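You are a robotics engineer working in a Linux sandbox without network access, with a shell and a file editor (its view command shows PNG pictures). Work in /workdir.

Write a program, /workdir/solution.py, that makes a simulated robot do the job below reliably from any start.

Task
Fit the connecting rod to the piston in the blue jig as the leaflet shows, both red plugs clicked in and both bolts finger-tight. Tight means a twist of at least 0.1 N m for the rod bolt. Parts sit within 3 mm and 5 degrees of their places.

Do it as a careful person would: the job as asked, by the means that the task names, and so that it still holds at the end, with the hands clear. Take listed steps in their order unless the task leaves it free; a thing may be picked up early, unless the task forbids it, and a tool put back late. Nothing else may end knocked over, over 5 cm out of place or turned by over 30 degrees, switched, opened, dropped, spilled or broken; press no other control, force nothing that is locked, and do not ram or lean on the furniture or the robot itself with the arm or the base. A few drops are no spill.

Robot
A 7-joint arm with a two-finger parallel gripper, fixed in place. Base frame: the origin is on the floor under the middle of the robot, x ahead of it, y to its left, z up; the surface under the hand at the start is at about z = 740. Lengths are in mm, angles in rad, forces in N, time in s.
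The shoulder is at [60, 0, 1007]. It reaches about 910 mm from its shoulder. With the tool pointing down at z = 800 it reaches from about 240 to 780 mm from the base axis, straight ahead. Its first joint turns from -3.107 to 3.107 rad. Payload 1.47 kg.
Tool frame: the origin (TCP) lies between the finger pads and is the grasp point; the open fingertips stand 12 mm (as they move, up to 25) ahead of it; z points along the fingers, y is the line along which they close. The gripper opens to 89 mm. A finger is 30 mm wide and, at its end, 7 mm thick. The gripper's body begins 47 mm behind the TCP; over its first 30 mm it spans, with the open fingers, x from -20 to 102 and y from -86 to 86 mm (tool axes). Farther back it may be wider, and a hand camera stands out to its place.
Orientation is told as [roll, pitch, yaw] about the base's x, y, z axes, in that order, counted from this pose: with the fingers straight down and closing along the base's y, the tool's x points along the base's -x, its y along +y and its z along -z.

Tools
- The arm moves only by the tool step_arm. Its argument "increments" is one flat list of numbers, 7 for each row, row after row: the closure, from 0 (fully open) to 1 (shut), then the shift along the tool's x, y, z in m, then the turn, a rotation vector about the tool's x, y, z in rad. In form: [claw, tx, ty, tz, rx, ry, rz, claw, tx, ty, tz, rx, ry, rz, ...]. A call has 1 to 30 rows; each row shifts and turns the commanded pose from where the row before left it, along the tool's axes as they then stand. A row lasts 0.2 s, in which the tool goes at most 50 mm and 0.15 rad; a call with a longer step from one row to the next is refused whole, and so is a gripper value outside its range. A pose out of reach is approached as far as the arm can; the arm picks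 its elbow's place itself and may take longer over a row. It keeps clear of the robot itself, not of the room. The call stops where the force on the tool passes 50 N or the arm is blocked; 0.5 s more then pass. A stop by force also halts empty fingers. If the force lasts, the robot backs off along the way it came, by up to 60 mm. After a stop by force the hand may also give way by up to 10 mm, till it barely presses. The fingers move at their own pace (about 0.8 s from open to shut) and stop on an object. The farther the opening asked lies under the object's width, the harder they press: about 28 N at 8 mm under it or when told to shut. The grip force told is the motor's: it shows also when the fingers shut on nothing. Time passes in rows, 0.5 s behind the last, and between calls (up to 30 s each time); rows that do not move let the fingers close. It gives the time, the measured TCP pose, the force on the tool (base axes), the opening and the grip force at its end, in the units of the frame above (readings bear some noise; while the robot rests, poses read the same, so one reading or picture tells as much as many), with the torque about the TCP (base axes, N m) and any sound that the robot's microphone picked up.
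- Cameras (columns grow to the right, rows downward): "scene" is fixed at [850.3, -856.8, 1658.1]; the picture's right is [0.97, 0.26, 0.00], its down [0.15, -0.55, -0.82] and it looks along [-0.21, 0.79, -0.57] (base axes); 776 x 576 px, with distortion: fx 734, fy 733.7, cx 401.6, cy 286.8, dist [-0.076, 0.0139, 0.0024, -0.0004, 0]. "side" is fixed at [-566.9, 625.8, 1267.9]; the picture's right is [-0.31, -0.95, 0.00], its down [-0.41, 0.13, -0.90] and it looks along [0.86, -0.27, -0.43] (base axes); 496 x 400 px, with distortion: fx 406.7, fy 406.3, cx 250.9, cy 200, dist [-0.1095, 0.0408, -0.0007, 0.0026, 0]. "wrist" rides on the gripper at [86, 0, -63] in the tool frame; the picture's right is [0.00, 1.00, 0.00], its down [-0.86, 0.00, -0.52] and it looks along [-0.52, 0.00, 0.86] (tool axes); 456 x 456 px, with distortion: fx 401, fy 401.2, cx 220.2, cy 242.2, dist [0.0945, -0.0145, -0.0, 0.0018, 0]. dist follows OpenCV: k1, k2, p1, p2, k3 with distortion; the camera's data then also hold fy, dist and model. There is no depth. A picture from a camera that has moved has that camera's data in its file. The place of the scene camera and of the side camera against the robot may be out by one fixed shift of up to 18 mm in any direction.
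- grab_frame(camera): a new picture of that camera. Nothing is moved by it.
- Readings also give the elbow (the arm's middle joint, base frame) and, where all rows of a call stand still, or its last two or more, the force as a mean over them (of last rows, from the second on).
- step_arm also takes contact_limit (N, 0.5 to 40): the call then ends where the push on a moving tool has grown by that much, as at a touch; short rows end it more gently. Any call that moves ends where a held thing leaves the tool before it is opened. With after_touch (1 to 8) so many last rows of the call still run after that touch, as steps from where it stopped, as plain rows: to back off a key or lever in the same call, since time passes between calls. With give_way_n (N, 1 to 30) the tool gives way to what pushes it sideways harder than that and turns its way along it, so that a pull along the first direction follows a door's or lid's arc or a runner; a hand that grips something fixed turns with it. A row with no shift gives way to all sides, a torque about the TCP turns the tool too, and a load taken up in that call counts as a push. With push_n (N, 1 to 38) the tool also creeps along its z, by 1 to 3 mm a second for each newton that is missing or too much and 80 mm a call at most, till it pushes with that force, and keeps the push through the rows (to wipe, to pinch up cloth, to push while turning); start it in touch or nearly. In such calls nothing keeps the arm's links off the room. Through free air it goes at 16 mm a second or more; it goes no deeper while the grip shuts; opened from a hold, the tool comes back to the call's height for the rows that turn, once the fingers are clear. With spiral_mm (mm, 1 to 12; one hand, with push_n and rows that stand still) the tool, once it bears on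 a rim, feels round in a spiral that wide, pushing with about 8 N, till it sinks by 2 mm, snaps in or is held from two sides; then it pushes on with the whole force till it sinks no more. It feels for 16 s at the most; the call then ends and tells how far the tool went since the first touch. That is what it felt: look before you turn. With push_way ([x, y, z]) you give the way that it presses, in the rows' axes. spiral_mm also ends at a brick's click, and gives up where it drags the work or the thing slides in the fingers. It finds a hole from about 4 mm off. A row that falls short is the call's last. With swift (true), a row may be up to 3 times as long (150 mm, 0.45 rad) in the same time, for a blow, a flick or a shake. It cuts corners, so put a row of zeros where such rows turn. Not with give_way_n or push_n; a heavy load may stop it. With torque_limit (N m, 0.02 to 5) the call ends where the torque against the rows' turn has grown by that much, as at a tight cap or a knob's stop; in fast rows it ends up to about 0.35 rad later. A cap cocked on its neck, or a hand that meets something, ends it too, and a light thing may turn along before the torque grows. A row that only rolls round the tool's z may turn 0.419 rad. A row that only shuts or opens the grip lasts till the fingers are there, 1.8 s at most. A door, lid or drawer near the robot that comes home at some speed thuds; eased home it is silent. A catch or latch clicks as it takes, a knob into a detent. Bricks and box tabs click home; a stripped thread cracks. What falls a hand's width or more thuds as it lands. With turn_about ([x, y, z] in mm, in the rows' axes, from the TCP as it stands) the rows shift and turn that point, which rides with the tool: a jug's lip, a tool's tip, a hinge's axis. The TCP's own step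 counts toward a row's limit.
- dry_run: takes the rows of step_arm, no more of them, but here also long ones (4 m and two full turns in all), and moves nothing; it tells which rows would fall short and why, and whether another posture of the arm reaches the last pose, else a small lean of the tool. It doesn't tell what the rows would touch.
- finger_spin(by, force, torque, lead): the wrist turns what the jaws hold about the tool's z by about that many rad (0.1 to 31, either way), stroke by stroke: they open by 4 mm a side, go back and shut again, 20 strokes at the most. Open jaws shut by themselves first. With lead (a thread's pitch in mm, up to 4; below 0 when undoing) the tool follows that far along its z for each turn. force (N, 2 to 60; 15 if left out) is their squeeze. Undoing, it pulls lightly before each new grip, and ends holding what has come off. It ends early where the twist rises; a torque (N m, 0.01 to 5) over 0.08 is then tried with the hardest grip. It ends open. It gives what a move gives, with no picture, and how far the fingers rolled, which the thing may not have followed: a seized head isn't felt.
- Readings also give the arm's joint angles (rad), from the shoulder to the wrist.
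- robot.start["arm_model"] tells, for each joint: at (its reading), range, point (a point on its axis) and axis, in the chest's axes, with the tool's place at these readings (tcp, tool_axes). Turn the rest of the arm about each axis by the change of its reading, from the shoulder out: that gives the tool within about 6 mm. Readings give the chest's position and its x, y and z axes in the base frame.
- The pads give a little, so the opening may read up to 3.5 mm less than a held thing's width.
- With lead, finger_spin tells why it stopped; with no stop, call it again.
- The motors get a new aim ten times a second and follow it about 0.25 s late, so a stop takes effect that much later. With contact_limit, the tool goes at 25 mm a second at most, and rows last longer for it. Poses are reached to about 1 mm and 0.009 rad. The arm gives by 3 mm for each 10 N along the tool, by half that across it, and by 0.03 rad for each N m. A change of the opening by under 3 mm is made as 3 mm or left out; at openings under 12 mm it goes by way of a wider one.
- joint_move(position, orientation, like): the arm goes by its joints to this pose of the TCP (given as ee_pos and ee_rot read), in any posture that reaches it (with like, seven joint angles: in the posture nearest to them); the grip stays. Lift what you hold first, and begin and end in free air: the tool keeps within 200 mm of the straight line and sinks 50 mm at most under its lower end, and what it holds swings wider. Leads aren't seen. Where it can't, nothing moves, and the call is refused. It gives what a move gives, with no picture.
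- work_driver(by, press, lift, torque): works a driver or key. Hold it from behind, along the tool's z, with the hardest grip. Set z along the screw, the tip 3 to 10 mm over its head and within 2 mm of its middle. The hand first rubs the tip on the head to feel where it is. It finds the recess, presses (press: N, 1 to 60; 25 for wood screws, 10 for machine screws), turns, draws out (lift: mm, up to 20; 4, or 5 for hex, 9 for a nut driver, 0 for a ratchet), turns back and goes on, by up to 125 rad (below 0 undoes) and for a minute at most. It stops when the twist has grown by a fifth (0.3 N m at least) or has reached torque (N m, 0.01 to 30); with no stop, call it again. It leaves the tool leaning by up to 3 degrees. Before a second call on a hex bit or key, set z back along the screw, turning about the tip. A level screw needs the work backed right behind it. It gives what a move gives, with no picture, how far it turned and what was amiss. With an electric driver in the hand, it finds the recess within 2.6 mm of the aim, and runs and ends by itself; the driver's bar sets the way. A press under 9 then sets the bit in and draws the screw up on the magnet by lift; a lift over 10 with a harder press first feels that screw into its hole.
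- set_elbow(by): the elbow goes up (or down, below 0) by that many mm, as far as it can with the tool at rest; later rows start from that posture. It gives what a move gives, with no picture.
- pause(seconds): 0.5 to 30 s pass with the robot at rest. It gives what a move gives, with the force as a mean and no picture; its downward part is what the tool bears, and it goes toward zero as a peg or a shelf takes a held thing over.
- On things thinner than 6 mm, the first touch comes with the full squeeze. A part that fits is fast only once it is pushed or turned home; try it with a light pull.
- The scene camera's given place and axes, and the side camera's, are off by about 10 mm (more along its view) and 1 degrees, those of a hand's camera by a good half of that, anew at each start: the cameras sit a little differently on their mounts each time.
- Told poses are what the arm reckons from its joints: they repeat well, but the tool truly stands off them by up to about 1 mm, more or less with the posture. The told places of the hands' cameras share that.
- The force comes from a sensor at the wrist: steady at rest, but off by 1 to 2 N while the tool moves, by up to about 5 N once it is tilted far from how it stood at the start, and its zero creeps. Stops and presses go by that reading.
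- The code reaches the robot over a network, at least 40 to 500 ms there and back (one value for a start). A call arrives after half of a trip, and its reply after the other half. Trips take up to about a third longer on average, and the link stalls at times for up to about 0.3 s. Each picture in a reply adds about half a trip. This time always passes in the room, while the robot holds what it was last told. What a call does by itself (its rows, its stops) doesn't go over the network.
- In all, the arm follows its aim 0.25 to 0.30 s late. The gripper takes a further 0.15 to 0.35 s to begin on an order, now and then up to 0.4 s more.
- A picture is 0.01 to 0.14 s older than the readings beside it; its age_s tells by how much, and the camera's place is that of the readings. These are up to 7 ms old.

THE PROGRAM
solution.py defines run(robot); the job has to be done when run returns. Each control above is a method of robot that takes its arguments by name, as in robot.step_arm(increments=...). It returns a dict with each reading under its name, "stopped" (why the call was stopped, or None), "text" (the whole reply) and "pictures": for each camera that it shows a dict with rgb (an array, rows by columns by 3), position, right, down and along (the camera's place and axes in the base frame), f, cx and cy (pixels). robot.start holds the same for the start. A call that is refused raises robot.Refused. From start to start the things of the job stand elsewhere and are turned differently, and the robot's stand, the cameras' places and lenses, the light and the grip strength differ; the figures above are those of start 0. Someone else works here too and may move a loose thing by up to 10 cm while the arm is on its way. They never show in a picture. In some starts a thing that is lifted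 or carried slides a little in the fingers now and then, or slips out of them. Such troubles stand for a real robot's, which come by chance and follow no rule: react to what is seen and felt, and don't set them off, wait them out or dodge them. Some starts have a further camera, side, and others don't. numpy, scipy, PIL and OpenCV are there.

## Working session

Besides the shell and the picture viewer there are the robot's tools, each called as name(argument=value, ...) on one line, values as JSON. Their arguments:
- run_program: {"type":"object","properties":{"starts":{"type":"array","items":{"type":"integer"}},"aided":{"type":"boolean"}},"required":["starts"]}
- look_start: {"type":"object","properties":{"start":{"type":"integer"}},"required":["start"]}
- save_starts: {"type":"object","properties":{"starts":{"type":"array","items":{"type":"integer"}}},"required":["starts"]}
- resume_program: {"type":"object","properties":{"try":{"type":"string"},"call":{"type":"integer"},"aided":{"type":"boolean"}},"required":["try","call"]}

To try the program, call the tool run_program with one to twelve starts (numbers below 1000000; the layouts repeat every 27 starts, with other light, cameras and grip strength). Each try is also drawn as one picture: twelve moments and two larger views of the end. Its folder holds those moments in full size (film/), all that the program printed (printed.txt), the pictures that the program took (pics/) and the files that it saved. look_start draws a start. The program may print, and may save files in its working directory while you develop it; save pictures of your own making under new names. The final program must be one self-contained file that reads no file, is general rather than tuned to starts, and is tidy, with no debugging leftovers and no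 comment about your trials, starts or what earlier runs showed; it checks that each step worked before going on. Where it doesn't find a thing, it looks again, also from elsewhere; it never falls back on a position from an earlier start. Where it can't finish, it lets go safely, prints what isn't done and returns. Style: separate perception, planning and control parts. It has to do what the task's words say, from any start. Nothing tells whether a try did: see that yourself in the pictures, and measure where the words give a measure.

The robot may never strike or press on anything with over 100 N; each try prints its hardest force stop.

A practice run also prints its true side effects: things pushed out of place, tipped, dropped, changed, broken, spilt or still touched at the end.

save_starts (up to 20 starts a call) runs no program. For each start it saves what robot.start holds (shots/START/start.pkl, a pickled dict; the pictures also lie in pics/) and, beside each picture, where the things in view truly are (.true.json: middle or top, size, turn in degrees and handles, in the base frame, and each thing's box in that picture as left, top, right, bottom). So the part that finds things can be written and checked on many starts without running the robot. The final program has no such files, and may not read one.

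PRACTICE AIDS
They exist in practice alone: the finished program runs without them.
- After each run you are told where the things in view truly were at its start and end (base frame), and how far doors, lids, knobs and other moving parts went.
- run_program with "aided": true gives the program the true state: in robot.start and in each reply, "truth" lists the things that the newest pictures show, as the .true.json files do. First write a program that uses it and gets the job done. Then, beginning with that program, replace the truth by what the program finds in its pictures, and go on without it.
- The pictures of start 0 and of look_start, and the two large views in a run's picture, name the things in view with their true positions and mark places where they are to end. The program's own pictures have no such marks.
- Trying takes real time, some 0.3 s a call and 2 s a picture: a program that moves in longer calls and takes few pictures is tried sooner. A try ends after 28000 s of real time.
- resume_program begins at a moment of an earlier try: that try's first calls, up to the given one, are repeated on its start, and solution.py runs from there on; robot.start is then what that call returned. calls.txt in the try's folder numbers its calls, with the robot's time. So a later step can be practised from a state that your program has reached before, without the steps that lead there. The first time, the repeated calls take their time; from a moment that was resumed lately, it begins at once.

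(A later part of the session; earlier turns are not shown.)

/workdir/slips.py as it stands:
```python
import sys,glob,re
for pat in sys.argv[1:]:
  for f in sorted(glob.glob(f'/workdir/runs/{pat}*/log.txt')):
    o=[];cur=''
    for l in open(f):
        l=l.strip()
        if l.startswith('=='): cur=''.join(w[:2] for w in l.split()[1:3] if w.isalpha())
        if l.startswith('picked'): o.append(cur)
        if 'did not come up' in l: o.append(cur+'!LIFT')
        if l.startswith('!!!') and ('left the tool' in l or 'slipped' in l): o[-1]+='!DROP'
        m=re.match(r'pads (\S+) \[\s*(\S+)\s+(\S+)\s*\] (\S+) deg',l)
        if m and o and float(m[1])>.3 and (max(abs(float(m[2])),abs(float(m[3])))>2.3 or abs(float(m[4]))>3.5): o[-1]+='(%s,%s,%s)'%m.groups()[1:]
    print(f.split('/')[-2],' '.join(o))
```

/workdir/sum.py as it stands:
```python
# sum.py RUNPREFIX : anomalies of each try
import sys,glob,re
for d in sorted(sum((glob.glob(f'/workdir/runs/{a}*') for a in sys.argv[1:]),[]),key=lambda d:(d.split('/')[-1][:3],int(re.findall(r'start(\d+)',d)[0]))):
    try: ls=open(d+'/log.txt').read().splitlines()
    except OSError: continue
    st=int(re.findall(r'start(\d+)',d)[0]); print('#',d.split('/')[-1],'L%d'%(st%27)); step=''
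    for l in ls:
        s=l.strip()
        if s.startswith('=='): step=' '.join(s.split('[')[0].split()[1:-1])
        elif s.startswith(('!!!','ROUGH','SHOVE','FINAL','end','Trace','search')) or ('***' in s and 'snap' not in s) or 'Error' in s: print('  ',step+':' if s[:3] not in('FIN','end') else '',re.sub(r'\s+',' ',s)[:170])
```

```bash
cd /workdir; python slips.py 033 034 044 045 048 051 057 | cut -c1-220; echo; python sum.py 048 051 057 | cut -c1-200 | head -150
```

```text
033_start0 ro pi ripl lepl resl(3.1,-3.5,-3.4) resl(-2.,2.3,6.4)(1.,-2.9,-17.7) frsl(1.3,-2.5,-19.3) frsl frsl(2.7,-1.8,1.6) losh losh(-1.2,1.4,15.3) co upsh upsh
033_start2 ro pi ripl lepl(2.9,-3.8,-4.5) resl(3.8,-2.9,-0.3) frsl(1.1,0.2,6.0) losh losh(0.5,-0.5,-24.8) co upsh ca(1.3,0.7,5.7) rebo(-2.1,1.2,-7.2) rebo frbo frbo(0.6,0.7,-8.4)
033_start4 ro pi ripl lepl resl(2.5,-3.,-3.1) frsl frsl(3.6,-2.2,4.5)(3.8,-3.5,2.8) frsl(3.2,-2.8,3.4) frsl(2.7,-2.2,2.2) frsl losh co(-4.8,7.4,2.6) upsh ca(-2.1,2.5,-1.8) rebo rebo(1.6,1.7,4.9) frbo(1.2,-0.9,4.5) frbo(0
034_start10 ro(-1.1,3.4,-1.0) pi ripl lepl resl resl frsl losh co co!DROP co upsh!DROP upsh upsh upsh upsh!DROP upsh upsh upsh upsh upsh upsh upsh upsh upsh upsh upsh upsh upsh upsh upsh upsh upsh upsh upsh upsh upsh ups
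034_start11 ro pi pi ripl ripl ripl ripl lepl resl
034_start3 ro pi ripl lepl resl frsl losh co co upsh upsh!LIFT
034_start5 ro pi ripl lepl resl frsl frsl losh losh co upsh ca rebo rebo frbo frbo
034_start6 ro pi ripl lepl resl frsl losh losh co(-6.7,5.4,-22.9) upsh!LIFT upsh upsh upsh upsh upsh upsh upsh upsh upsh upsh upsh upsh upsh upsh upsh upsh upsh upsh upsh upsh upsh upsh upsh upsh upsh upsh upsh upsh upsh
034_start7 ro pi ripl lepl resl frsl(0.,-0.2,4.2) losh co(-10.2,4.3,-22.9) upsh!LIFT upsh!LIFT upsh upsh upsh upsh upsh upsh upsh upsh upsh upsh upsh upsh!LIFT upsh!DROP upsh upsh upsh upsh upsh!DROP
034_start8 ro!LIFT ro pi ripl lepl resl resl!DROP resl frsl frsl losh co upsh ca ca rebo rebo(0.7,-0.7,-4.1)
034_start9 
044_start13 ro
044_start15 ro
044_start16 ro
044_start18 ro
044_start9 ro
045_start13 ro pi ripl lepl resl resl frsl losh co upsh ca rebo(0.4,-2.6,-10.5) frbo
045_start15 ro pi pi ripl lepl resl(0.2,-0.6,5.6) frsl(-0.,0.6,-7.0) losh losh losh!LIFT losh co upsh ca!DROP ca rebo frbo
045_start16 ro pi ripl lepl resl frsl losh losh losh co co(-8.1,5.,0.0) upsh upsh ca!DROP ca rebo(-2.2,0.5,-4.2) frbo(0.2,-0.8,7.2)
045_start18 ro pi ripl lepl resl frsl losh co(-6.3,5.,-22.9) upsh ca rebo frbo
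045_start9 ro pi ripl lepl resl!DROP resl
048_start12 ro pi ripl lepl resl frsl losh losh co upsh ca rebo rebo frbo frbo
048_start14 ro pi ripl lepl resl frsl losh co upsh ca rebo(-0.6,-2.5,5.0) frbo
048_start17 
048_start19 ro pi ripl lepl resl resl frsl frsl losh co co upsh upsh ca rebo(0.2,-1.8,5.6) frbo
048_start20 
048_start21 ro pi pi ripl lepl resl frsl losh losh co upsh ca rebo rebo frbo frbo
048_start22 
048_start23 ro!DROP ro ro(5.4,-0.3,-0.0) pi ripl lepl resl frsl losh co co upsh ca rebo frbo
051_start17 ro pi!DROP pi ripl lepl lepl resl frsl losh co co upsh upsh ca ca!LIFT ca!LIFT ca rebo rebo frbo frbo
051_start20 ro(1.,5.7,0.7) pi ripl lepl resl frsl losh co upsh ca rebo frbo!DROP frbo(1.2,-2.2,9.3)
051_start22 ro pi pi ripl lepl resl frsl losh co upsh ca rebo(-0.3,-0.3,5.1) frbo(-0.4,-1.2,5.3)
051_start24 ro pi pi ripl lepl resl frsl losh losh co
057_start10 ro pi ripl lepl resl frsl frsl!DROP frsl losh co co upsh ca rebo
057_start24 ro pi pi ripl lepl resl frsl!DROP
057_start25 
057_start26 ro pi ripl lepl resl frsl losh!DROP!DROP losh losh losh losh losh losh losh losh losh losh losh losh losh losh losh losh losh losh

# 048_start12 L12
   rod: SHOVE bolt [-85.2 42.3 8.3] lying 0.59 None 342s
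   rod: SHOVE shell [ 65.4 107. 26.4] lying 0.47 ('[ 65.6 103.6 143.1] tilt 21 lean -13 cam 2', 24.0, array([127., -35.])) 69s
   rod: SHOVE bolt [-246.9 139.8 8.4] lying 0.38 None 3s
   lower shell: search shell [183.8 74.8 13.1]
   rear bolt: ROUGH ('[-92.1 30.2 25.5] tilt 0 lean 0 cam -178', 'w 52.0 op 56', 'STAGE [429.7 -73.9 8.2]') 37s
   front bolt: ROUGH ('[-243.8 133.5 29.5] tilt 19 lean 0 cam -58', 'w 20.0 op 24', 'STAGE [431.1 -58.4 8.2]') 25s
    FINAL pin [3 1 0]/7; lower shell [ 0 2 26]/175; core [ 0 1 -2]/17; upper shell [ 0 2 -1]/175;
    end [c782 p143] clock 1873 real 4521 cpu 868
# 048_start14 L14
    FINAL pin [2 0 0]/3; lower shell [ 1 -1 0]/4; core [ 0 0 -2]/16; upper shell [-1 0 -1]/176;
    end [c601 p117] clock 1527 real 3264 cpu 285
# 048_start17 L17
# 048_start19 L19
   rod: SHOVE pin [-29.4 104.7 13.5] lying 0.45 ('[-47. 98.5 125.5] tilt 36 lean 2 cam 13', 24.0, array([-62., 0.])) 99s
   rod: SHOVE sleeve [-43. 151.1 7.7] lying 0.49 None 295s
   rod: SHOVE shell [400.8 5.1 -0. ] lying 0.61 ('[371.2 18.4 135.2] tilt 29 lean 3 cam 33', 24.0, array([-69., -69.])) 45s
   pin: search pin [-85.1 104.8 13.5]
   rear sleeve: ROUGH ('[-53.6 133.9 31.7] tilt 21 lean -3 cam -119', 'w 16.0 op 20', 'STAGE [140. -97. 8.]') 29s
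   upper shell: search shell [336.5 -58.9 13.3]
   upper shell: ROUGH ('[333. -46.2 42.2] tilt 7 lean -7 cam -56', 'w 28.0 op 32', 'STAGE [ 140. -112. 0.]') 20s
    FINAL pin [0 0 0]/26; lower shell [0 0 0]/0; core [ 0 0 -2]/124; upper shell [ 1 1 -1]/180;
    end [c840 p154] clock 2218 real 4806 cpu 905
# 048_start20 L20
# 048_start21 L21
   rod: SHOVE bolt [-128.4 120.3 8. ] lying 0.54 ('[-172.6 107.4 143.9] tilt 17 lean -0 cam -122', 24.0, array([ 26., -26.])) 230s
   rod: SHOVE shell [ 58.5 119.5 26.2] lying 0.60 ('[ 76.7 108.5 128.5] tilt 34 lean 0 cam 155', 24.0, array([ 26., -26.])) 90s
   pin: !!! the hand met something on its way to the pin [c160 p36]
   pin: !!! the hand met something on its way to the pin [c178 p39]
   pin: !!! the hand met something on its way to the pin [c197 p42]
   pin: !!! the hand met something on its way to the pin [c215 p45]
   pin: !!! the hand met something on its way to the pin [c234 p48]
   pin: search pin [380. -96.9 14.5]
   front bolt: search bolt [-105.6 86.4 6.5]
    FINAL pin [ 0 -1 0]/49; lower shell [-1 0 26]/179; core [ 0 0 -1]/11; upper shell [-1 0 -1]/179;
    end [c899 p167] clock 2382 real 4798 cpu 791
# 048_start22 L22
# 048_start23 L23
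   rod: SHOVE core [134.7 115.3 28.1] lying 0.52 ('[153.3 91.7 144. ] tilt 25 lean 7 cam -29', 24.0, array([ 54., -31.])) 64s
   rod: !!! the rod slipped out [c118 p29]
   rod: search None None
   rod: SHOVE rod [208.3 -34.8 26.2] z[ 0.45 -0.89 0.06] 0.48 ('[187.3 11.9 42.3] tilt 29 lean -15 cam 101', 0.0, array([ 56., -15.])) 24s
   rod: !!! the arm was stopped on its way (stopped in row 6: the force on the tool changed by as much as was asked) [c184 p47]
   rod: search None None
   rod: ROUGH ('[200.9 13. 33.9] tilt 17 lean -4 cam 4', 'w 80.0 op 84', 'STAGE [ 495.6 -203.5 21.2]') 61s
   rod: search rod [ 499.4 -126.8 15.8]
   rod: SHOVE core [136.2 134.8 28. ] lying 0.50 ('[156.9 113.5 96.9] tilt 55 lean -37 cam 66', 27.5, array([ 69., -69.])) 60s
   core: search core [199.9 71. 28. ]
   core: ROUGH ('[172.7 111.7 44.2] tilt 12 lean 2 cam -81', 'w 36.0 op 40', 'STAGE [420. -82. 28.]') 25s
   core: search core [420.1 -81.8 29.4]
    FINAL pin [-1 1 0]/0; lower shell [-1 1 0]/3; core [-1 1 -1]/76; upper shell [-1 -1 0]/177;
    end [c940 p189] clock 2526 real 4626 cpu 665
# 051_start17 L17
   rod: SHOVE shell [388.7 95.6 -0.3] lying 0.61 None 0s
   pin: !!! the arm was stopped on its way (stopped in row 4: the held thing left the tool) [c172 p40]
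   pin: search pin [ -65.7 -121.2 75.3]
   rear sleeve: search sleeve [-166.6 51.1 16.1]
   upper shell: ROUGH ('[381.1 83.6 40.3] tilt 37 lean -17 cam -89', 'w 28.0 op 32', 'STAGE [ 120. -127. 0.]') 18s
   cap: !!! the cap did not come up [c640 p133]
   cap: search cap [ 141.7 -112.5 34.4]
   cap: !!! the cap did not come up [c673 p142]
   cap: search cap [ 142.3 -113.7 52.7]
   front bolt: ROUGH None 28s
   front bolt: SHOVE bolt [-124.2 120.5 9. ] z[-0.5 0.84 -0.2 ] 0.45 ('[-111.6 78.1 34.7] tilt 4 lean 4 cam -53', 0.0, array([29., 17.])) 35s
   front bolt: search bolt [-92.4 124.8 11.5]
   front bolt: ROUGH ('[-92.7 103.6 28.7] tilt 2 lean -2 cam -62', 'w 8.0 op 12', 'STAGE [ 125.7 -138. 8.2]') 30s
    FINAL pin [-1 0 0]/19; lower shell [-1 0 0]/1; core [-1 0 -1]/56; upper shell [-1 1 -1]/179;
    end [c999 p194] clock 2034 real 2670 cpu 457
# 051_start20 L20
   rod: SHOVE sleeve [ 10.4 113.3 7.7] lying 0.60 ('[104.9 96.9 131.4] tilt 31 lean -0 cam -10', 24.0, array([-62., 0.])) 90s
   rod: search None [-51.6 113.4 7.7]
   front bolt: !!! the arm was stopped on its way (the held thing left the tool) [c650 p129]
   front bolt: search bolt [-29.5 -97. 204. ]
   front bolt: SHOVE bolt [96.7 0.7 8.2] lying 0.58 ('[ 87. -55.8 23.4] tilt 50 lean -50 cam -1', 0.0, array([ 0., 69.])) 51s
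   front bolt: search bolt [92.2 55.6 6.5]
   front bolt: SHOVE bolt [79.5 65.6 8.1] lying 0.47 ('[73.3 46.2 37.9] tilt 4 lean -4 cam 57', 0.0, array([ 5., 17.])) 49s
    FINAL pin [0 0 0]/3; lower shell [0 0 0]/0; core [ 0 0 -2]/45; upper shell [ 1 0 -1]/180;
    end [c843 p158] clock 2064 real 2676 cpu 449
# 051_start22 L22
   pin: search pin [380.2 -36.6 14.1]
    FINAL pin [ 1 -1 0]/39; lower shell [ 2 -2 0]/5; core [ 1 0 -1]/5; upper shell [2 1 0]/175;
    end [c673 p129] clock 1610 real 2008 cpu 215
# 051_start24 L24
   rod: SHOVE pin [-47.8 124. 13.9] lying 0.48 None 4s
   rod: SHOVE shell [403.2 113.8 0.2] lying 0.50 None 0s
   rod: SHOVE bolt [-126.3 143.2 8.5] lying 0.38 None 80s
   pin: ROUGH ('[-59.7 115.9 32.8] tilt 41 lean -8 cam -128', 'w 68.0 op 72', 'STAGE [ 180. -127. 13.7]') 37s
   front sleeve: search sleeve [ -61.9 -159.9 7.6]
   upper shell: ROUGH ('[380.3 98.2 40.1] tilt 38 lean -38 cam -31', 'w 28.0 op 32', 'STAGE [ 100. -127. 0.]') 20s
   upper shell: !!! the jaws did not close on the shell as they should [c501 p100]
   upper shell: search shell [403.3 114.7 13.4]
   upper shell: SHOVE shell [411.4 122.7 0.3] lying 0.51 None 0s
   upper shell: ROUGH ('[392.3 103.8 40.1] tilt 39 lean -39 cam -27', 'w 28.0 op 32', 'STAGE [ 100. -127. 0.]') 21s
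   upper shell: !!! the jaws did not close on the shell as they should [c550 p112]
   upper shell: search shell [411.4 122.6 13.5]
   upper shell: ROUGH ('[401.9 111.4 38.4] tilt 73 lean 13 cam 109', 'w 36.0 op 40', 'STAGE [ 100. -127. 0.]') 22s
   upper shell: !!! the jaws did not close on the shell as they should [c600 p124]
   upper shell: search shell [417.7 133.2 13.4]
   upper shell: Traceback (most recent call last):
   upper shell: IndexError: index 0 is out of bounds for axis 0 with size 0
    FINAL pin [0 1 1]/22; lower shell [-1 1 0]/1; core [ 0 0 -1]/2;
    end [c634 p132] clock 1532 real 1853 cpu 485
# 057_start10 L10
   rod: SHOVE bolt [ 91.2 101.7 8.4] lying 0.44 ('[ 87.5 71.4 139.8] tilt 23 lean -0 cam 122', 24.0, array([94., 25.])) 69s
   rod: search None [179.9 138.3 6.9]
   front sleeve: *** heard: thud [c388 p77]
   front sleeve: !!! the arm was stopped on its way (the held thing left the tool) [c388 p77]
   front sleeve: search sleeve [256.6 11.1 195.8]
   rear bolt: ROUGH None 20s
   rear bolt: SHOVE bolt [157.7 155.7 8.5] lying 0.44 None 160s
   rear bolt: !!! there is no way to take the bolt [c678 p137]
   front bolt: ROUGH None 19s
   front bolt: SHOVE bolt [157.6 155.8 8.5] lying 0.47 None 151s
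   front bolt: !!! there is no way to take the bolt [c771 p149]
   front bolt: ROUGH None 20s
   front bolt: SHOVE bolt [157.6 156.1 8.5] lying 0.44 None 158s
   front bolt: !!! there is no way to take the bolt [c783 p151]
   front bolt: ROUGH None 21s
   front bolt: SHOVE bolt [157.7 155.7 8.5] lying 0.44 None 158s
   front bolt: !!! there is no way to take the bolt [c795 p153]
   front bolt: ROUGH None 23s
   front bolt: SHOVE bolt [157.6 155.7 8.5] lying 0.44 None 164s
   front bolt: !!! there is no way to take the bolt [c808 p155]
   front bolt: ROUGH None 22s
   front bolt: SHOVE bolt [157.7 155.6 8.5] lying 0.43 None 167s
   front bolt: !!! there is no way to take the bolt [c821 p157]
   front bolt: ROUGH None 21s
   front bolt: SHOVE bolt [157.7 155.7 8.5] lying 0.43 None 157s
   front bolt: !!! there is no way to take the bolt [c833 p159]
   front bolt: ROUGH None 18s
   front bolt: SHOVE bolt [157.6 155.7 8.5] lying 0.43 None 148s
   front bolt: !!! there is no way to take the bolt [c846 p161]
    FINAL pin [0 0 0]/3; lower shell [0 0 0]/1; core [ 0 0 -1]/9; upper shell [ 0 -1 -1]/179;
    end [c852 p161] clock 2105 real 3594 cpu 1815
# 057_start24 L24
   rod: SHOVE pin [-47.9 124. 13.9] lying 0.48 None 4s
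   rod: SHOVE shell [403.2 114. 0.2] lying 0.48 None 45s
   rod: SHOVE bolt [-126.2 143.1 8.4] lying 0.38 None 86s
   pin: ROUGH ('[-60.4 115. 33. ] tilt 35 lean -7 cam -132', 'w 68.0 op 72', 'STAGE [ 180. -127. 13.7]') 29s
   pin: search pin [ 180. -127.2 13.1]
   front sleeve: *** heard: thud [c369 p74]
   front sleeve: !!! the arm was stopped on its way (the held thing left the tool) [c369 p74]
   front sleeve: *** heard: thud, thud, thud, thud [c370 p74]
   front sleeve: search sleeve [-14.2 -76.5 190.6]
   front sleeve: search sleeve None
   front sleeve: !!! no sleeve is to be seen [c538 p120]
    FINAL pin [2 1 1]/42;
    end [c538 p120] clock 1415 real 1957 cpu 669
# 057_start25 L25
   rod: search rod None
```

```bash
cd /workdir; cat src/d1_view.py src/p6_look.py src/d6_scene.py
```

```text
# ======================================================================================
# Perception
# ======================================================================================

class View:
    """One picture, with its lens and the place of its camera."""

    def __init__(self, picture, tool=None, opening=None):
        self.rgb = picture["rgb"]
        self.focal = np.array([picture["f"], picture.get("fy", picture["f"])])
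        self.centre = np.array([picture["cx"], picture["cy"]])
        self.dist = np.array(picture.get("dist", np.zeros(5)), float)
        self.size = np.array(self.rgb.shape[1::-1])
        axes = np.array([picture["right"], picture["down"], picture["along"]]).T
        self.told = pose(picture["position"], Rotation.from_matrix(axes).as_matrix())
        self.T = self.told
        self.tool, self.opening = tool, opening
        self.fingers = [] if tool is None else fingers(tool, max(opening - PAD_GIVE, 0))

    @property
    def position(self):
        return self.T[:3, 3]

    def moved(self, tool):
        """The same camera with the tool at another pose, to tell what it would see from there."""
        view = copy.copy(self)
        view.T, view.fingers = tool @ inv(self.tool) @ self.T, fingers(tool, self.opening)
        return view

    def sees(self, points, bodies, border=12):
        seen = self.within(self.project(points), border)
        seen[seen] = ~self.hidden(points[seen], [*bodies, *self.fingers])
        return seen

    def gradients(self):
        smooth = cv2.GaussianBlur(self.rgb.astype(np.float32), (0, 0), 0.7)
        return [cv2.Scharr(smooth, -1, *d, scale=1 / 32) for d in ((1, 0), (0, 1))]

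    def tints(self):
        """Logarithms of red over green and of blue over green; dark pixels count as grey."""
        logs = np.log(cv2.GaussianBlur(self.rgb.astype(np.float32), (0, 0), 0.8) + 12)
        return logs[..., [0, 2]] - logs[..., 1:2]

    def pixels(self, local):
        """Pixels of points that are given in the camera's frame."""
        flat = np.clip(local[..., :2] / np.maximum(local[..., 2:], 1.0), -1.3, 1.3)
        x, y = flat[..., 0], flat[..., 1]
        k1, k2, p1, p2 = self.dist[:4]
        rr = x * x + y * y
        gain = 1 + rr * (k1 + rr * k2)
        bent = np.stack([x * gain + 2 * p1 * x * y + p2 * (rr + 2 * x * x),
                         y * gain + 2 * p2 * x * y + p1 * (rr + 2 * y * y)], -1)
        return bent * self.focal + self.centre

    def project(self, points):
        return self.pixels(apply(inv(self.T), points))

    def within(self, uv, border=2):
        return np.all((uv >= border) & (uv <= self.size - 1 - border), axis=-1)

    def rays(self, uv):
        uv = np.asarray(uv, float)
        flat = cv2.undistortPoints(((uv - self.centre) / self.focal).reshape(-1, 1, 2), np.eye(3), self.dist)
        return np.insert(flat.reshape(uv.shape), 2, 1, axis=-1) @ self.T[:3, :3].T

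    def on_level(self, uv, z):
        rays = self.rays(uv)
        return self.position + rays * (z - self.position[2]) / np.minimum(rays[..., 2:], -1e-3)

    def silhouette(self, bodies):
        mask = np.zeros(self.rgb.shape[:2], np.uint8)
        for body in bodies:
            local = apply(inv(self.T) @ body.T, body.mesh.triangles)
            local = local[(local[..., 2] > 5).all(1) & (np.linalg.det(local) < 0)]
            for corners in np.round(self.pixels(local) * 8).astype(np.int32):
                cv2.fillConvexPoly(mask, corners, 1, shift=3)
        return mask > 0

    def hidden(self, points, bodies, slack=0.8):
        """Which of the points lie behind one of the bodies."""
        rays = points - self.position
        hidden = np.zeros(len(points), bool)
        ranges = np.linalg.norm(rays, axis=1)
        for body in bodies:
            middle = apply(body.T, body.mesh.middle) - self.position
            nearest = np.clip(rays @ middle / ranges ** 2, 0, 1)[:, None] * rays
            near = np.flatnonzero(~hidden & (np.linalg.norm(nearest - middle, axis=1) < body.mesh.radius))
            if not len(near):
                continue
            eye = apply(inv(body.T), self.position)
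            corners = body.mesh.triangles - eye
            corners = corners[np.sum(corners[:, 0] * body.mesh.normals, axis=1) < 0]
            walls = np.cross(np.roll(corners, -1, axis=1), corners)
            volume = np.sum(walls[:, 0] * corners[:, 2], axis=1).astype(np.float32)
            local = (rays[near] @ body.T[:3, :3]).astype(np.float32)
            a, b, c = (local @ walls[:, i].T.astype(np.float32) for i in range(3))
            reach = (1 - slack / ranges[near, None]).astype(np.float32)
            hidden[near] = ((a > 0) & (b > 0) & (c > 0) & (volume < (a + b + c) * reach)).any(1)
        return hidden


def sample(image, uv):
    """Values of the image at the pixels uv, which have two leading axes."""
    return cv2.remap(image, uv.astype(np.float32), None, cv2.INTER_LINEAR, borderMode=cv2.BORDER_REPLICATE)


class Outline:
    """The edge points of a body that a view shows, and the picture's edges near each."""

    def __init__(self, view, body, others=()):
        mesh = body.mesh
        eye = apply(inv(body.T), view.position)
        faces = np.sum(mesh.sides * (eye - mesh.points), axis=2) > 0
        index = np.flatnonzero((faces[0] != faces[1]) | (mesh.sharp & faces[0]))
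        to_camera = inv(view.T) @ body.T
        index = index[view.within(view.pixels(apply(to_camera, mesh.points[index])), 3)]
        index = index[~view.hidden(apply(body.T, mesh.points[index]), [*others, body])]
        self.view, self.points = view, apply(body.T, mesh.points[index])
        local = apply(to_camera, mesh.points[index])
        self.uv = view.pixels(local)
        slopes = np.stack([view.pixels(local + 0.01 * d) - self.uv for d in view.T[:3, :3]], 2) / 0.01
        along = np.einsum("nij,nj->ni", slopes, mesh.tangents[index] @ body.T[:3, :3].T)
        self.weights = np.minimum(np.linalg.norm(along, axis=1) * mesh.lengths[index], 12) / 4
        self.normals = unit(along[:, ::-1] * [1, -1])
        self.slopes, self.pull = slopes, np.einsum("ni,nij->nj", self.normals, slopes)
        self.strokes = along * mesh.lengths[index, None]

    def draw(self, mask, width):
        ends = np.stack([self.uv - self.strokes / 2, self.uv + self.strokes / 2], 1)
        cv2.polylines(mask, np.round(ends * 8).astype(np.int32), False, 1, width, shift=3)

    def search(self, reach, keep=4):
        """Offsets along the normals and strengths (0 to 1) of the best edges within reach."""
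        if not len(self.uv):
            return np.zeros((0, keep)), np.zeros((0, keep))
        steps = np.arange(-math.ceil(reach) - 1, math.ceil(reach) + 2)
        uv = self.uv[:, None] + steps[:, None] * self.normals[:, None]
        gx, gy = (sample(g, uv) for g in self.view.gradients)
        nx, ny = self.normals.T[:, :, None, None]
        across = np.linalg.norm(gx * nx + gy * ny, axis=2)
        along = np.linalg.norm(gx * ny - gy * nx, axis=2)[:, 1:-1]
        before, peak, after = across[:, :-2], across[:, 1:-1], across[:, 2:]
        offsets = steps[1:-1] + 0.5 * (after - before) / np.maximum(2 * peak - before - after, 1e-3)
        clear = np.maximum(peak - 1.5 * along - 1.0, 0) * ((peak > before) & (peak >= after))
        best = np.argsort(-clear, axis=1)[:, :keep]
        clear = np.take_along_axis(clear, best, 1)
        return np.where(clear > 0, np.take_along_axis(offsets, best, 1), 99.0), clear / (clear + 6)

    def jacobian(self, pivot):
        """Pixels along the normals for each shift of the body and each turn about pivot."""
        return np.column_stack([self.pull, np.cross(self.points - pivot, self.pull)])


def settle(J, offsets, strengths, weights, stiffness, bias, reach):
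    """The step that lays most edge points on edges, matched softly and ever more strictly.

    stiffness and bias give the prior: the cost of a step s is s' stiffness s / 2 + bias' s.
    """
    step = np.zeros(J.shape[1])
    for sigma in np.geomspace(max(reach / 2, 0.8), 0.6, 9):
        misses = offsets - (J @ step)[:, None]
        odds = strengths * np.exp(-0.5 * (misses / sigma) ** 2)
        odds *= (weights / (odds.sum(1) + 0.25))[:, None] / sigma ** 2
        information = J.T @ (J * odds.sum(1)[:, None])
        step = np.linalg.solve(information + stiffness, J.T @ (odds * offsets).sum(1) - bias)
    return step, information


def viewpoints(space, camera, targets, distances, slants):
    """Tool poses in free air from which the wrist camera looks at a target, their postures and costs."""
    in_hand, opening, poses = inv(camera.tool) @ camera.T, round(camera.opening, 0), []
    for distance, bearing, slant, roll in grid(distances, span(0, 315, 45), slants, (0, 90, 180, 270)):
        along = math.sin(rad(slant)) * level(rad(bearing)) - math.cos(rad(slant)) * Z
        if slant or not roll:
            T = pose(-distance * along, frame_from(along, level(rad(bearing + roll)))) @ inv(in_hand)
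            poses += [shifted(T, target) for target in targets]
    poses = np.array(poses)
    poses = poses[(poses[:, 2, 2] < -0.3) & space.kinematics.in_reach(poses)]
    poses = poses[(space.of_bulk(poses, 88.0, 16) > 15) & (space.of_blades(poses, 88.0, 16) > 15)]
    q, costs = space.postures(poses)
    good = np.flatnonzero(np.isfinite(costs))
    good = good[space.margins(q[good], opening, None, poses[good]) > Router.AIR]
    return poses[good], q[good], costs[good]


def plan_looks(space, camera, posture, options, points, screens, near, want, most):
    """Poses and postures, out of the options, whose pictures show each point from `want` sides.

    Screens are the bodies that may hide a point; a picture counts fully up to the range `near`.
    """
    poses, q, costs = options
    if not len(poses):
        return []
    views = [camera.moved(T) for T in poses]
    ways = np.array([view.position for view in views])[:, None] - points
    worth = np.array([view.sees(points, screens) for view in views]) * np.minimum(near / np.linalg.norm(ways, axis=2), 1)
    ways, lack, chosen = unit(ways), np.full(len(points), float(want)), []
    costs = costs + 0.25 * np.abs(q - posture) @ Router.EFFORT
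    while len(chosen) < most:
        gains = np.minimum(worth, lack) @ lack
        best = int(np.argmax(gains / (6 + costs)))
        if gains[best] < 0.2:
            break
        chosen.append(best)
        lack = np.maximum(lack - worth[best], 0)
        apart = np.linalg.norm(ways - ways[best], axis=2)
        worth = worth * np.where(worth[best] > 0, np.minimum(apart / 0.6, 1), 1)
    tour = []
    while chosen:
        nearest = min(chosen, key=lambda i: np.abs(q[i] - posture) @ Router.EFFORT)
        chosen.remove(nearest)
        posture = q[nearest]
        tour.append((poses[nearest], posture))
    return tour


def clamped(kind, local, hold):
    """The hold once the jaws have shut on a part that stood at local: they centre it and leave it only its swivel."""
    middle = apply(local, kind.mesh.middle) * [1, 0, 1]
    R = turn(Y * rotvec((local @ hold)[:3, :3])[1]) @ hold[:3, :3].T
    return inv(pose(middle - R @ kind.mesh.middle, R))


def between_pads(part, view, others, searching=False):
    """The part as the view shows it, if it can only have slid or swivelled between the pads."""
    axes, local = view.tool[:3, :3], apply(inv(view.tool) @ part.T, part.mesh.points)
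    beyond = np.hypot(np.maximum(np.abs(local[:, 0]) - 14, 0), np.maximum(local[:, 2] - fingertip(view.opening) + 1, 0))
    pivot = np.average(part.mesh.points, axis=0, weights=np.exp(-beyond))
    moves = grid((-5, 0, 5), [0], (-5, 0, 5), [0], (-0.4, 0, 0.4), [0]) if searching else np.zeros((1, 6))
    starts = [stepped(part.T, np.kron(np.eye(2), axes) @ move, pivot) for move in moves]
    return best_fit(part.kind, starts, [view], others, spread([0.6, 0.3, 0.6, 0.004, 0.04, 0.004], axes), pivot=pivot)


def in_hand(part, view, others):
    """The held part as the view shows it: off its place only across the line of sight, unless it has clearly slid."""
    axes = frame_from(unit(part.middle - view.position), view.tool[:3, 1])
    plain = best_fit(part.kind, [part.T], [view], others, spread([2, 0.3, 0.05, 0.002, 0.002, 0.002], axes))
    slid = between_pads(part, view, others)
    if slid.share < 0.3:
        wider = between_pads(part, view, others, True)
        slid = wider if wider.share > max(slid.share + 0.1, 0.38) else slid
    seen = slid if slid.share > 1.14 * plain.share else plain
    return seen if seen.share > 0.2 else part


def seated(seat, views, others, play=0.4):
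    """The part in or over its seat as the views show it; in doubt, it is taken to be in."""
    within = best_fit(seat.kind, [seat.T], views, others, spread([play, play, 0.4, 0.01, 0.01, 0.01]), (4, 2, 2))
    anyhow = best_fit(seat.kind, [seat.short(rise) for rise in (0, 3, 6, 10)], views, others, spread([2, 2, 3, 0.1, 0.1, 0.1]))
    return within if within.share > 0.92 * anyhow.share else anyhow


def shell_roll(seat, views, others):
    """How far a shell stands turned about the bore's axis."""
    freedom = spread([1.5, 0.4, 0.4, 0.04, 0.004, 0.01], seat.T[:3, :3])
    starts = [Body(SHELL.mesh, seat.T @ spin(X, rad(roll))) for roll in span(-21, 21, 3)]
    fits = [Body(SHELL.mesh, fitted(start, views, others, freedom, (3, 2, 2), np.zeros(3))) for start in starts]
    best = max(fits, key=lambda fit: evidence(fit, views, others, 0.8)[0])
    return rotvec((inv(seat.T) @ best.T)[:3, :3])[0]


def common_shift(bodies, view, others):
    """The small shift of all the bodies that lays their edges best on those of the view."""
    outlines = [Outline(view, body, [*(other for other in others if other is not body), *view.fingers])
                for body in bodies]
    rows = [(outline.pull, *outline.search(4), outline.weights) for outline in outlines]
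    return settle(*map(np.concatenate, zip(*rows)), np.eye(3) / 0.5 ** 2, np.zeros(3), 4)[0]


class Scene:
    """What is known of the bench: the jig, the fixtures, the loose parts and, by their seats, the fitted ones."""

    def __init__(self, jig):
        self.jig, self.white = jig, np.zeros(2)
        self.jig_body, self.piston = Body(JIG, jig), Body(PISTON, jig)
        self.fixtures, self.loose, self.fitted, self.rod_fell = {}, [], {}, False

    def bodies(self, *without):
        known = [self.jig_body, self.piston, *self.fixtures.values(), *self.loose, *self.fitted.values()]
        return [body for body in known if body not in without]

    def obstacles(self, *without):
        unseen = [] if "leaflet" in self.fixtures else [Body(LEFT_END, self.jig)]
        return [*self.bodies(*without), *unseen, Body(ROOM, self.jig)]

    def lacking(self):
        known = collections.Counter(part.kind for part in [*self.loose, *self.fitted.values()])
        return collections.Counter(STOCK) - known

    def chart_fixtures(self, views):
        self.white, found = find_fixtures(self.jig, views)
        self.fixtures.update(found)
        if "stand" in self.fixtures and self.lacking()[ROD]:
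            self.loose.append(Part(ROD, self.fixtures["stand"].T @ pose((0, 0, STAND_HEIGHT))))

    def confirm(self, part, views):
        """Fits a loose part to the views, or forgets it if they don't show it; tells which."""
        found = measured(part, views, self.bodies(part), self.jig[2, 3])
        if found.share < convincing(part.kind):
            self.loose.remove(part)
            return False
        part.T, part.share, part.lying = found.T, found.share, found.lying
        return True

    def review(self, views):
        """Brings the loose parts up to date with the views; gives the spots that stay unexplained."""
        if len(views) < 2:
            return []
        for part in [part for part in self.loose if part.kind is not ROD or self.rod_fell]:
            near = nearest_views(views, part.middle, self.bodies(part), 5)
            if len(near) > 1:
                self.confirm(part, near)
        flat = [self.jig_body, Body(BENCH_TOP, self.jig), *(b for b in self.fixtures.values() if b.mesh is not LEAFLET)]
        found, doubts = find_parts(Chart(self.jig), views, self.white, self.bodies(*flat), flat, self.lacking())
        self.loose += found
        return doubts

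    def candidates(self, seat):
        """The loose parts that could fill the seat: the surest first, and of these the one that is turned most like it."""
        parts = sorted((part for part in self.loose if part.kind is seat.kind), key=lambda part: -part.share)
        wanted = STOCK[seat.kind] - sum(part.kind is seat.kind for part in self.fitted.values())
        return sorted(parts[:wanted], key=lambda part: seat.kind.misfit(part.T, seat.T)[1]) + parts[wanted:]
```

```bash
cd /workdir; cat src/p2_room.py; cat t49.py t50.py; sed -n 1,60p t24.py; cat lib.py
```

```text
class Balls:
    """A cluster of balls that stands for a piece of the robot, or for what it carries."""

    def __init__(self, *sets):
        self.centres = np.concatenate([centres for _, centres in sets])
        self.radii = np.concatenate([np.full(len(centres), float(radius)) for radius, centres in sets])
        self.middle = (self.centres.min(0) + self.centres.max(0)) / 2
        self.bound = np.max(np.linalg.norm(self.centres - self.middle, axis=1) + self.radii)

    def clearance(self, poses, bodies, cap):
        """Least distance, up to cap, of the cluster from the bodies at each of the poses."""
        least = np.full(len(poses), float(cap))
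        middles = poses[:, :3, :3] @ self.middle + poses[:, :3, 3]
        for body in bodies:
            reach = self.bound + cap
            near = np.flatnonzero(body.mesh.distance(apply(inv(body.T), middles), reach + 1) < reach)
            for index in np.array_split(near, 1 + len(near) // 2000) if len(near) else ():
                local = inv(body.T) @ poses[index]
                points = self.centres @ local[:, :3, :3].transpose(0, 2, 1) + local[:, None, :3, 3]
                found = body.mesh.distance(points, self.radii.max() + cap) - self.radii
                least[index] = np.minimum(least[index], found.min(1))
        return least


def both_sides(points):
    return np.concatenate([points, points * [1, -1, 1]])


@functools.lru_cache(None)
def blades(opening):
    """The thin ends of the fingers, which have to go close to things."""
    half, tip = opening / 2, fingertip(opening)
    points = grid(span(-15.4, 15.4, 3.85), (half, half + 3.7, half + 7.4), tip - span(0, 16, 4))
    skin = (np.abs(points[:, 0]) > 15) | (np.abs(points[:, 1] - half - 3.7) > 1) | (points[:, 2] > tip - 1)
    return Balls((0, both_sides(points[skin])),
                 (6, both_sides(grid((-10.5, -3.5, 3.5, 10.5), [half + 6.5], tip - span(22, 43, 7)))))


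@functools.lru_cache(None)
def bulk(opening):
    """The rest of the hand: knuckles, body, camera and wrist."""
    half, tip = opening / 2, fingertip(opening)
    link = math.asin((half - 9) / 55) + rad(24.4)
    knuckle = np.array([0, 29.5 + 55.5 * math.sin(link), -93 + 55.5 * math.cos(link)])
    links = np.concatenate([np.linspace(end, knuckle, 5) for end in ([0, 35, -91], [0, half + 22, tip - 61])])
    return [Balls((10, both_sides(links)), (10, both_sides(grid((-6, 6), [half + 11], [tip - 50])))),
            Balls((13, grid((-9, 9), span(-38, 38, 19), [-59])), (28, grid([0], (-24, 0, 24), [-90])),
                  (37, grid([0], (-12, 12), [-125])), (14, grid([-43], (-6, 6), (-90, -108))),
                  (8, grid([12], span(-36, 36, 12), [-39])), (12, grid([17], span(-32, 32, 16), (-59, -78)))),
            Balls((19, grid([90], (-3, 3), [-82])), (12, np.linspace([45, 0, -121], [75, 0, -98], 3))),
            Balls((44, grid([0], [0], span(-215, -165, 25))), (55, grid([0], [0], [-245])))]


def load_of(kind, hold):
    """A part that is held with the tool at `hold` in its own frame."""
    return Balls((0, apply(inv(hold), kind.skin)))


class Space:
    """Tells how clear of a set of bodies the robot stays."""

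    def __init__(self, kinematics, bodies):
        self.kinematics = kinematics
        self.bodies = [*bodies, Body(PEDESTAL, np.eye(4))]

    def of_bulk(self, poses, opening, cap):
        least = np.full(len(poses), float(cap))
        for balls in bulk(opening):
            index = np.flatnonzero(least > 0)
            found = balls.clearance(poses[index], [*self.bodies, Body(TRUNK, np.eye(4))], cap)
            least[index] = np.minimum(least[index], found)
        return least

    def of_blades(self, poses, opening, cap):
        return blades(opening).clearance(poses, self.bodies, cap)

    def of_arm(self, q, cap):
        _, joints, _ = self.kinematics.forward(q)
        elbow, wrist, neck = joints[:, 3], joints[:, 5], joints[:, 6]
        shares = np.linspace(0, 1, 6)[:, None, None]
        centres = np.concatenate([elbow + shares * (wrist - elbow), [(wrist + neck) / 2]])
        radii = np.array([105, 95, 85, 75, 70, 70, 65])[:, None]
        found = [body.mesh.distance(apply(inv(body.T), centres), 105 + cap) - radii for body in self.bodies]
        found.append(TRUNK.distance(centres[3:], 105 + cap) - 40)
        return np.minimum(np.concatenate(found).min(0), cap)

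    def margins(self, q, opening, load=None, poses=None, cap=15):
        """Least clearance of the whole robot and its load in each of the postures."""
        poses = self.kinematics.forward(q)[0] if poses is None else poses
        found = [self.of_bulk(poses, opening, cap + 2) - 2, self.of_blades(poses, opening, cap), self.of_arm(q, cap)]
        if load is not None:
            found.append(load.clearance(poses, self.bodies, cap))
        return np.min(found, axis=0)

    def postures(self, goals):
        """The easiest free posture for each tool pose, and its cost, which is infinite without one."""
        best, costs = np.zeros((len(goals), 7)), np.full(len(goals), np.inf)
        index = np.flatnonzero(self.kinematics.in_reach(goals))
        for swing, bend in ((0, 1.4), (0, -0.7), (0.7, 1.0), (-0.7, 1.0)):
            if not len(index):
                break
            q, reached = self.kinematics.solve(goals[index], swing, bend)
            room = self.of_arm(q, 25)
            cost = np.where(reached & (room > 3), self.kinematics.strain(q) + 0.003 * (25 - room) ** 2, np.inf)
            better = cost < costs[index]
            best[index[better]], costs[index[better]] = q[better], cost[better]
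            index = index[(costs[index] > 0.5) & (q[:, 3] > 0.9)]
        return best, costs

    def line(self, q, start, end, opening, load=None, least=0.5):
        """The posture at the end of a straight move from posture q, or None if it is not free."""
        count = 2 + int(np.dot(gap(start, end), (1, 150)) / 6)
        poses = np.array([between(start, end, s) for s in np.linspace(0, 1, count)])
        path, reached = self.kinematics.refine(poses, np.tile(q, (count, 1)))
        if not reached.all() or not self.kinematics.within_limits(path[1:]).all():
            return None
        if np.abs(np.diff(path, axis=0)).max() > 0.15:
            return None
        margins = self.margins(path, opening, load, poses, cap=5)
        return path[-1] if margins.min() > min(least, margins[0] - 0.3, max(margins[-1] - 0.3, 0.5)) else None


# t49.py RUN [CALL] : offline rake_out plans from the state before the rod
exec(open('/workdir/lib.py').read())
run=sys.argv[1]; call=sys.argv[2] if len(sys.argv)>2 else min(int(f.split('_')[-1][:-4]) for f in glob.glob(f'/workdir/runs/{run}*/state_*.pkl'))
K,s=restore(run,call); J=s.jig; seats=assembly(J); rod=[p for p in s.loose if p.kind is ROD][0]
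visit,_=Transfer(Space(K,s.obstacles(rod)),J,rod,seats['rod'],0).by_grips(); s.loose.remove(rod)
built=[Part(x.kind,x.T) for x in seats.values() if x.kind is not BOLT]; later=Space(K,[*s.obstacles(*s.loose),*built])
for part in s.loose:
    if part.lying and not within_grasp(later,part):
        t=time.time(); space=Space(K,s.obstacles(part)); sh=roomier_shifts(space,part); ok=[by for by in sh if all(within_grasp(later,part,by*k) for k in (1,.8))]
        print(part.kind.name,apply(inv(J),part.middle).round(),len(sh),'ok',[(b@J[:3,:2]).round().tolist() for b in ok[:8]],'%.0fs'%(time.time()-t))
        if len(sys.argv)>3 and part.kind.name!=sys.argv[3]: continue
        p=plan_shove(space,part,ok,[RodEnd(visit.hold,visit.width)]); print('   ',p and (apply(inv(J),p[1][:3,3]).round(),desc(p[1],J),(p[3]@J[:3,:2]).round()),'%.0fs'%(time.time()-t),flush=True)
__name__='x'; exec(open('/workdir/t24.py').read())
K,s=restore('051_start24',95); jig=J=s.jig; seats=assembly(J); rod=[p for p in s.loose if p.kind is ROD][0]; s.loose.remove(rod)
built=[Part(x.kind,x.T) for x in seats.values() if x.kind is not BOLT]; later=Space(K,[*s.obstacles(*s.loose),*built])
part=[p for p in s.loose if p.kind is SHELL and apply(inv(J),p.middle)[1]>90][0]; space=Space(K,s.obstacles(part))
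im=draw(jig,space,part,half=230,size=460)[:460].copy(); c=apply(inv(jig),part.middle); skin=load_of(part.kind,np.eye(4))
for bearing,length in grid(span(120,345,15),(30,55,90,125,160)):
    by=length*level(rad(bearing))@J[:3,:3].T; path=shifted(np.tile(part.T,(16,1,1)),np.linspace(by/16,1.1*by,16)+2*Z)
    if skin.clearance(path,space.bodies,1).min()>-.5:
        e=apply(inv(jig),part.middle+by); cv2.circle(im,(int(e[0]-c[0]+230),int(230-e[1]+c[1]*0)),3,(0,200,0) if within_grasp(later,part,by) else (255,0,255),-1)
cv2.imwrite('v/a.png',cv2.resize(im,None,fx=1.5,fy=1.5))
exec(open('/workdir/lib.py').read())
def state_near(st,p,stage):
    """scene when the step `stage` begins; the part nearest p is the one asked for"""
    K,jig,fixed,parts=scene_of(st); done=[]
    me=min(parts,key=lambda x:np.linalg.norm(apply(inv(jig),x.middle)[:2]-p)); parts.remove(me)
    for n,seat in assembly(jig).items():
        if n==stage: return jig,Space(K,[*fixed.values(),*parts,*done]),me,seat
        c=[x for x in parts if x.kind is seat.kind]
        if c: parts.remove(c[0])
        done.append(Part(seat.kind,seat.T))
CASES={5:((81,6),'front bolt'),16:((82,28),'front bolt'),9:((138,141),'front bolt'),12:((-238,131),'front bolt'),8:((54,125),'front sleeve'),13:((44,115),'front sleeve'),15:((-3,131),'front sleeve'),18:((9,112),'front sleeve')}
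def draw(jig,space,part,tool=None,opening=20,half=260,size=480):
    c=apply(inv(jig),part.middle); ims=[]
    for ax in((0,1,2),(0,2,1)):
        im=np.full((size,size,3),255,np.uint8); s=size/(2*half); o=np.array([c[0],0 if ax[1]==1 else 200])
        P=lambda p:np.round(((p[...,list(ax[:2])]-o)*[s,-s]+size/2)).astype(np.int32)
        tris=[(t,b) for b in [*space.bodies,part] if b.mesh not in(ROOM,PEDESTAL) for t in apply(inv(jig)@b.T,b.mesh.triangles)]
        for t,b in sorted(tris,key=lambda x:x[0][:,ax[2]].mean()*(1 if ax[2]==2 else -1)):
            g=int(np.clip(220-t[:,2].mean()*.8,30,230)); cv2.fillConvexPoly(im,P(t),(0,0,255) if b is part else (g,g,g))
        if ax[1]==1: cv2.line(im,tuple(P(np.array([-999,WALL,0]))),tuple(P(np.array([999,WALL,0]))),(0,120,0),1); cv2.circle(im,tuple(P(apply(inv(jig),space.kinematics.shoulder))),5,(255,0,0),-1)
        if tool is not None:
            for B in [*bulk(float(opening)),blades(float(opening))]:
                for p,r in zip(apply(inv(jig)@tool,B.centres),B.radii): cv2.circle(im,tuple(P(p)),int(r*s),(255,100,0),1)
        ims.append(im)
    return np.vstack(ims)
if __name__=='__main__':
  ims=[]
  for st,(p,stage) in CASES.items():
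    jig,space,part,seat=state_near(st,np.array(p),stage); t=time.time()
    h=holds_of(part.kind); pick=Station(space,Seat(part.kind,upright(part)),h); r=rough_holds(space,part)
    print(st,part.kind.name,apply(inv(jig),part.T[:3,3]).round(),(jig[:3,:3].T@part.T[:3,2]).round(2),'shoulder',apply(inv(jig),space.kinematics.shoulder).round(),'regular',np.isfinite(pick.least).sum(),'rough',len(r),'%.0fs'%(time.time()-t),desc(part.T@r.T[0],jig) if len(r) else '',flush=True)
    ims.append(draw(jig,space,part,part.T@r.T[0] if len(r) else None,r.width[0]+4 if len(r) else 20,size=400))
  cv2.imwrite('v/a.png',np.vstack([np.hstack(ims[:4]),np.hstack(ims[4:])]))
# offline development helpers
import time,json,pickle,sys,glob,os
ORDER=sorted(glob.glob('/workdir/src/*.py'))
exec(compile(''.join(open(n).read() for n in ORDER),'ALL','exec'))
exec(open('/workdir/truthlib.py').read())
from mont import mont
np.set_printoptions(precision=2,suppress=True,linewidth=170)
def views_of(f,D=np.eye(4)):
    V=[]
    for s in pickle.load(open(f,'rb')):
        if 'wrist' in s['pictures']:
            d=s['pose']; v=View(s['pictures']['wrist'],pose(d['ee_pos'],Rotation.from_euler('xyz',d['ee_rot']).as_matrix()@TOOL_DOWN),d['opening']); v.T=v.told@D; v.tag=s.get('tag'); V.append(v)
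    return V
def bgr(v,g=.75): return np.clip(255*(v.rgb[...,::-1]/255.)**g,0,255).astype(np.uint8)
def overlay(v,bodies,others=(),size=640,crop=True,pad=12,draw=True):
    os_=[Outline(v,b,[*others,*[x for x in bodies if x is not b]]) for b in bodies]
    uv=np.concatenate([o.uv for o in os_]) if crop else np.array([[pad,pad],v.size-pad])
    if not len(uv): uv=np.array([[pad,pad],v.size-pad])
    c=(uv.min(0)+uv.max(0))/2; r=(uv.max(0)-uv.min(0)).max()/2+pad; s=size/(2*r)
    g=-1 if v.T[2,1]>0 else 1
    M=np.array([[g*s,0,size/2-g*s*c[0]],[0,g*s,size/2-g*s*c[1]]])
    im=cv2.warpAffine(bgr(v),M,(size,size),flags=cv2.INTER_CUBIC)
    if draw:
      for o in os_:
        for p in o.uv@M[:,:2].T+M[:,2]: cv2.circle(im,(int(p[0]*8),int(p[1]*8)),7,(0,255,0),-1,cv2.LINE_AA,3)
    return im
def load(run):
    f=sorted(glob.glob(f'/workdir/runs/{run}*/shots.pkl'))[-1]; d=pickle.load(open(f,'rb')); V=[]
    for s in d['shots']:
        v=View({**s['lens'],'rgb':cv2.imdecode(s['jpg'],1)},s['tool'],s['opening']); v.T=v.told@d.get('mount',s['mount']); v.tag=s['tag']; v.truth=s.get('truth'); V.append(v)
    return d,V
KINDS={k.name:k for k in STOCK}
def scene_of(st):
    J,F,P=pickle.load(open(f'/workdir/v/scene_{st}.pkl','rb')); M={'stand':STAND,'wide board':WIDE_BOARD,'narrow board':NARROW_BOARD,'leaflet':LEAFLET}
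    fixed={n:Body(M[n],T) for n,T in F.items()}; fixed.update(jig=Body(JIG,J),piston=Body(PISTON,J),room=Body(ROOM,J))
    parts=[Part(KINDS[n],T) for n,T in P if apply(inv(J),T[:3,3])[0]>-400 and apply(inv(J),T[:3,3])[0]<610][:11]+[Part(ROD,F['stand']@pose([0,0,STAND_HEIGHT]))]
    for p in parts:
        T=laid_down(p,J[2,3],rad(25),3.5)
        if T is not None: p.T,p.lying=T,True
    return Kinematics(pickle.load(open(f'/workdir/shots/{st}/start.pkl','rb'))),J,fixed,parts
def desc(T,jig):
    L=inv(jig)@T; return 'tilt %2.0f lean %3.0f cam %4.0f'%(np.degrees(np.arccos(np.clip(-L[2,2],-1,1))),np.degrees(np.arcsin(L[2,1])),np.degrees(heading(L[:3,0])))
def state_at(st,name):
    K,jig,fixed,parts=scene_of(st); done=[]
    for n,seat in assembly(jig).items():
        c=[p for p in parts if p.kind is seat.kind]
        if seat.kind is SHELL: c.sort(key=lambda p:-p.T[2,2]*seat.T[2,2])
        if seat.kind is PLUG: c.sort(key=lambda p:-p.T[:3,2]@seat.T[:3,2])
        parts.remove(c[0])
        if n==name: return jig,Space(K,[*fixed.values(),*parts,*done]),c[0],seat
        done.append(Part(seat.kind,seat.T))
def plan_transfer(space,jig,part,seat,b):
    t=Transfer(space,jig,part,seat,b); return t.has_way_in and (t.by_grips() or t.anyhow())
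MESHES={'jig':JIG,'piston':PISTON,'stand':STAND,'wide':WIDE_BOARD,'narrow':NARROW_BOARD,'leaflet':LEAFLET}
def restore(run,call):
    S=pickle.load(open(sorted(glob.glob(f'/workdir/runs/{run}*/state_{call}.pkl'))[-1],'rb'))['state']; s=Scene(S['jig']); s.white=S['white']
    s.fixtures={k:Body(MESHES[k.split()[0]],T) for k,T in S['fixtures'].items()}; s.loose=[Part(KINDS[p[0]],*p[1:]) for p in S['loose']]; s.fitted={k:Part(KINDS[p[0]],*p[1:]) for k,p in S['fitted'].items()}
    return Kinematics(S['start']),s
def nearest_piece(bodies,T,op,J):
    o=[]
    for nm,b in zip(('blades','links','body','camera','wrist'),[blades(op),*bulk(op)]):
        P=apply(T,b.centres); D=np.array([x.mesh.distance(apply(inv(x.T),P),80)-b.radii for x in bodies]); i,j=np.unravel_index(D.argmin(),D.shape)
        o.append('%s %.1f ball %s r%d at %s'%(nm,D.min(),b.centres[j].round(),b.radii[j],apply(inv(J),P[j]).round()))
    return '\n'.join(o)
```

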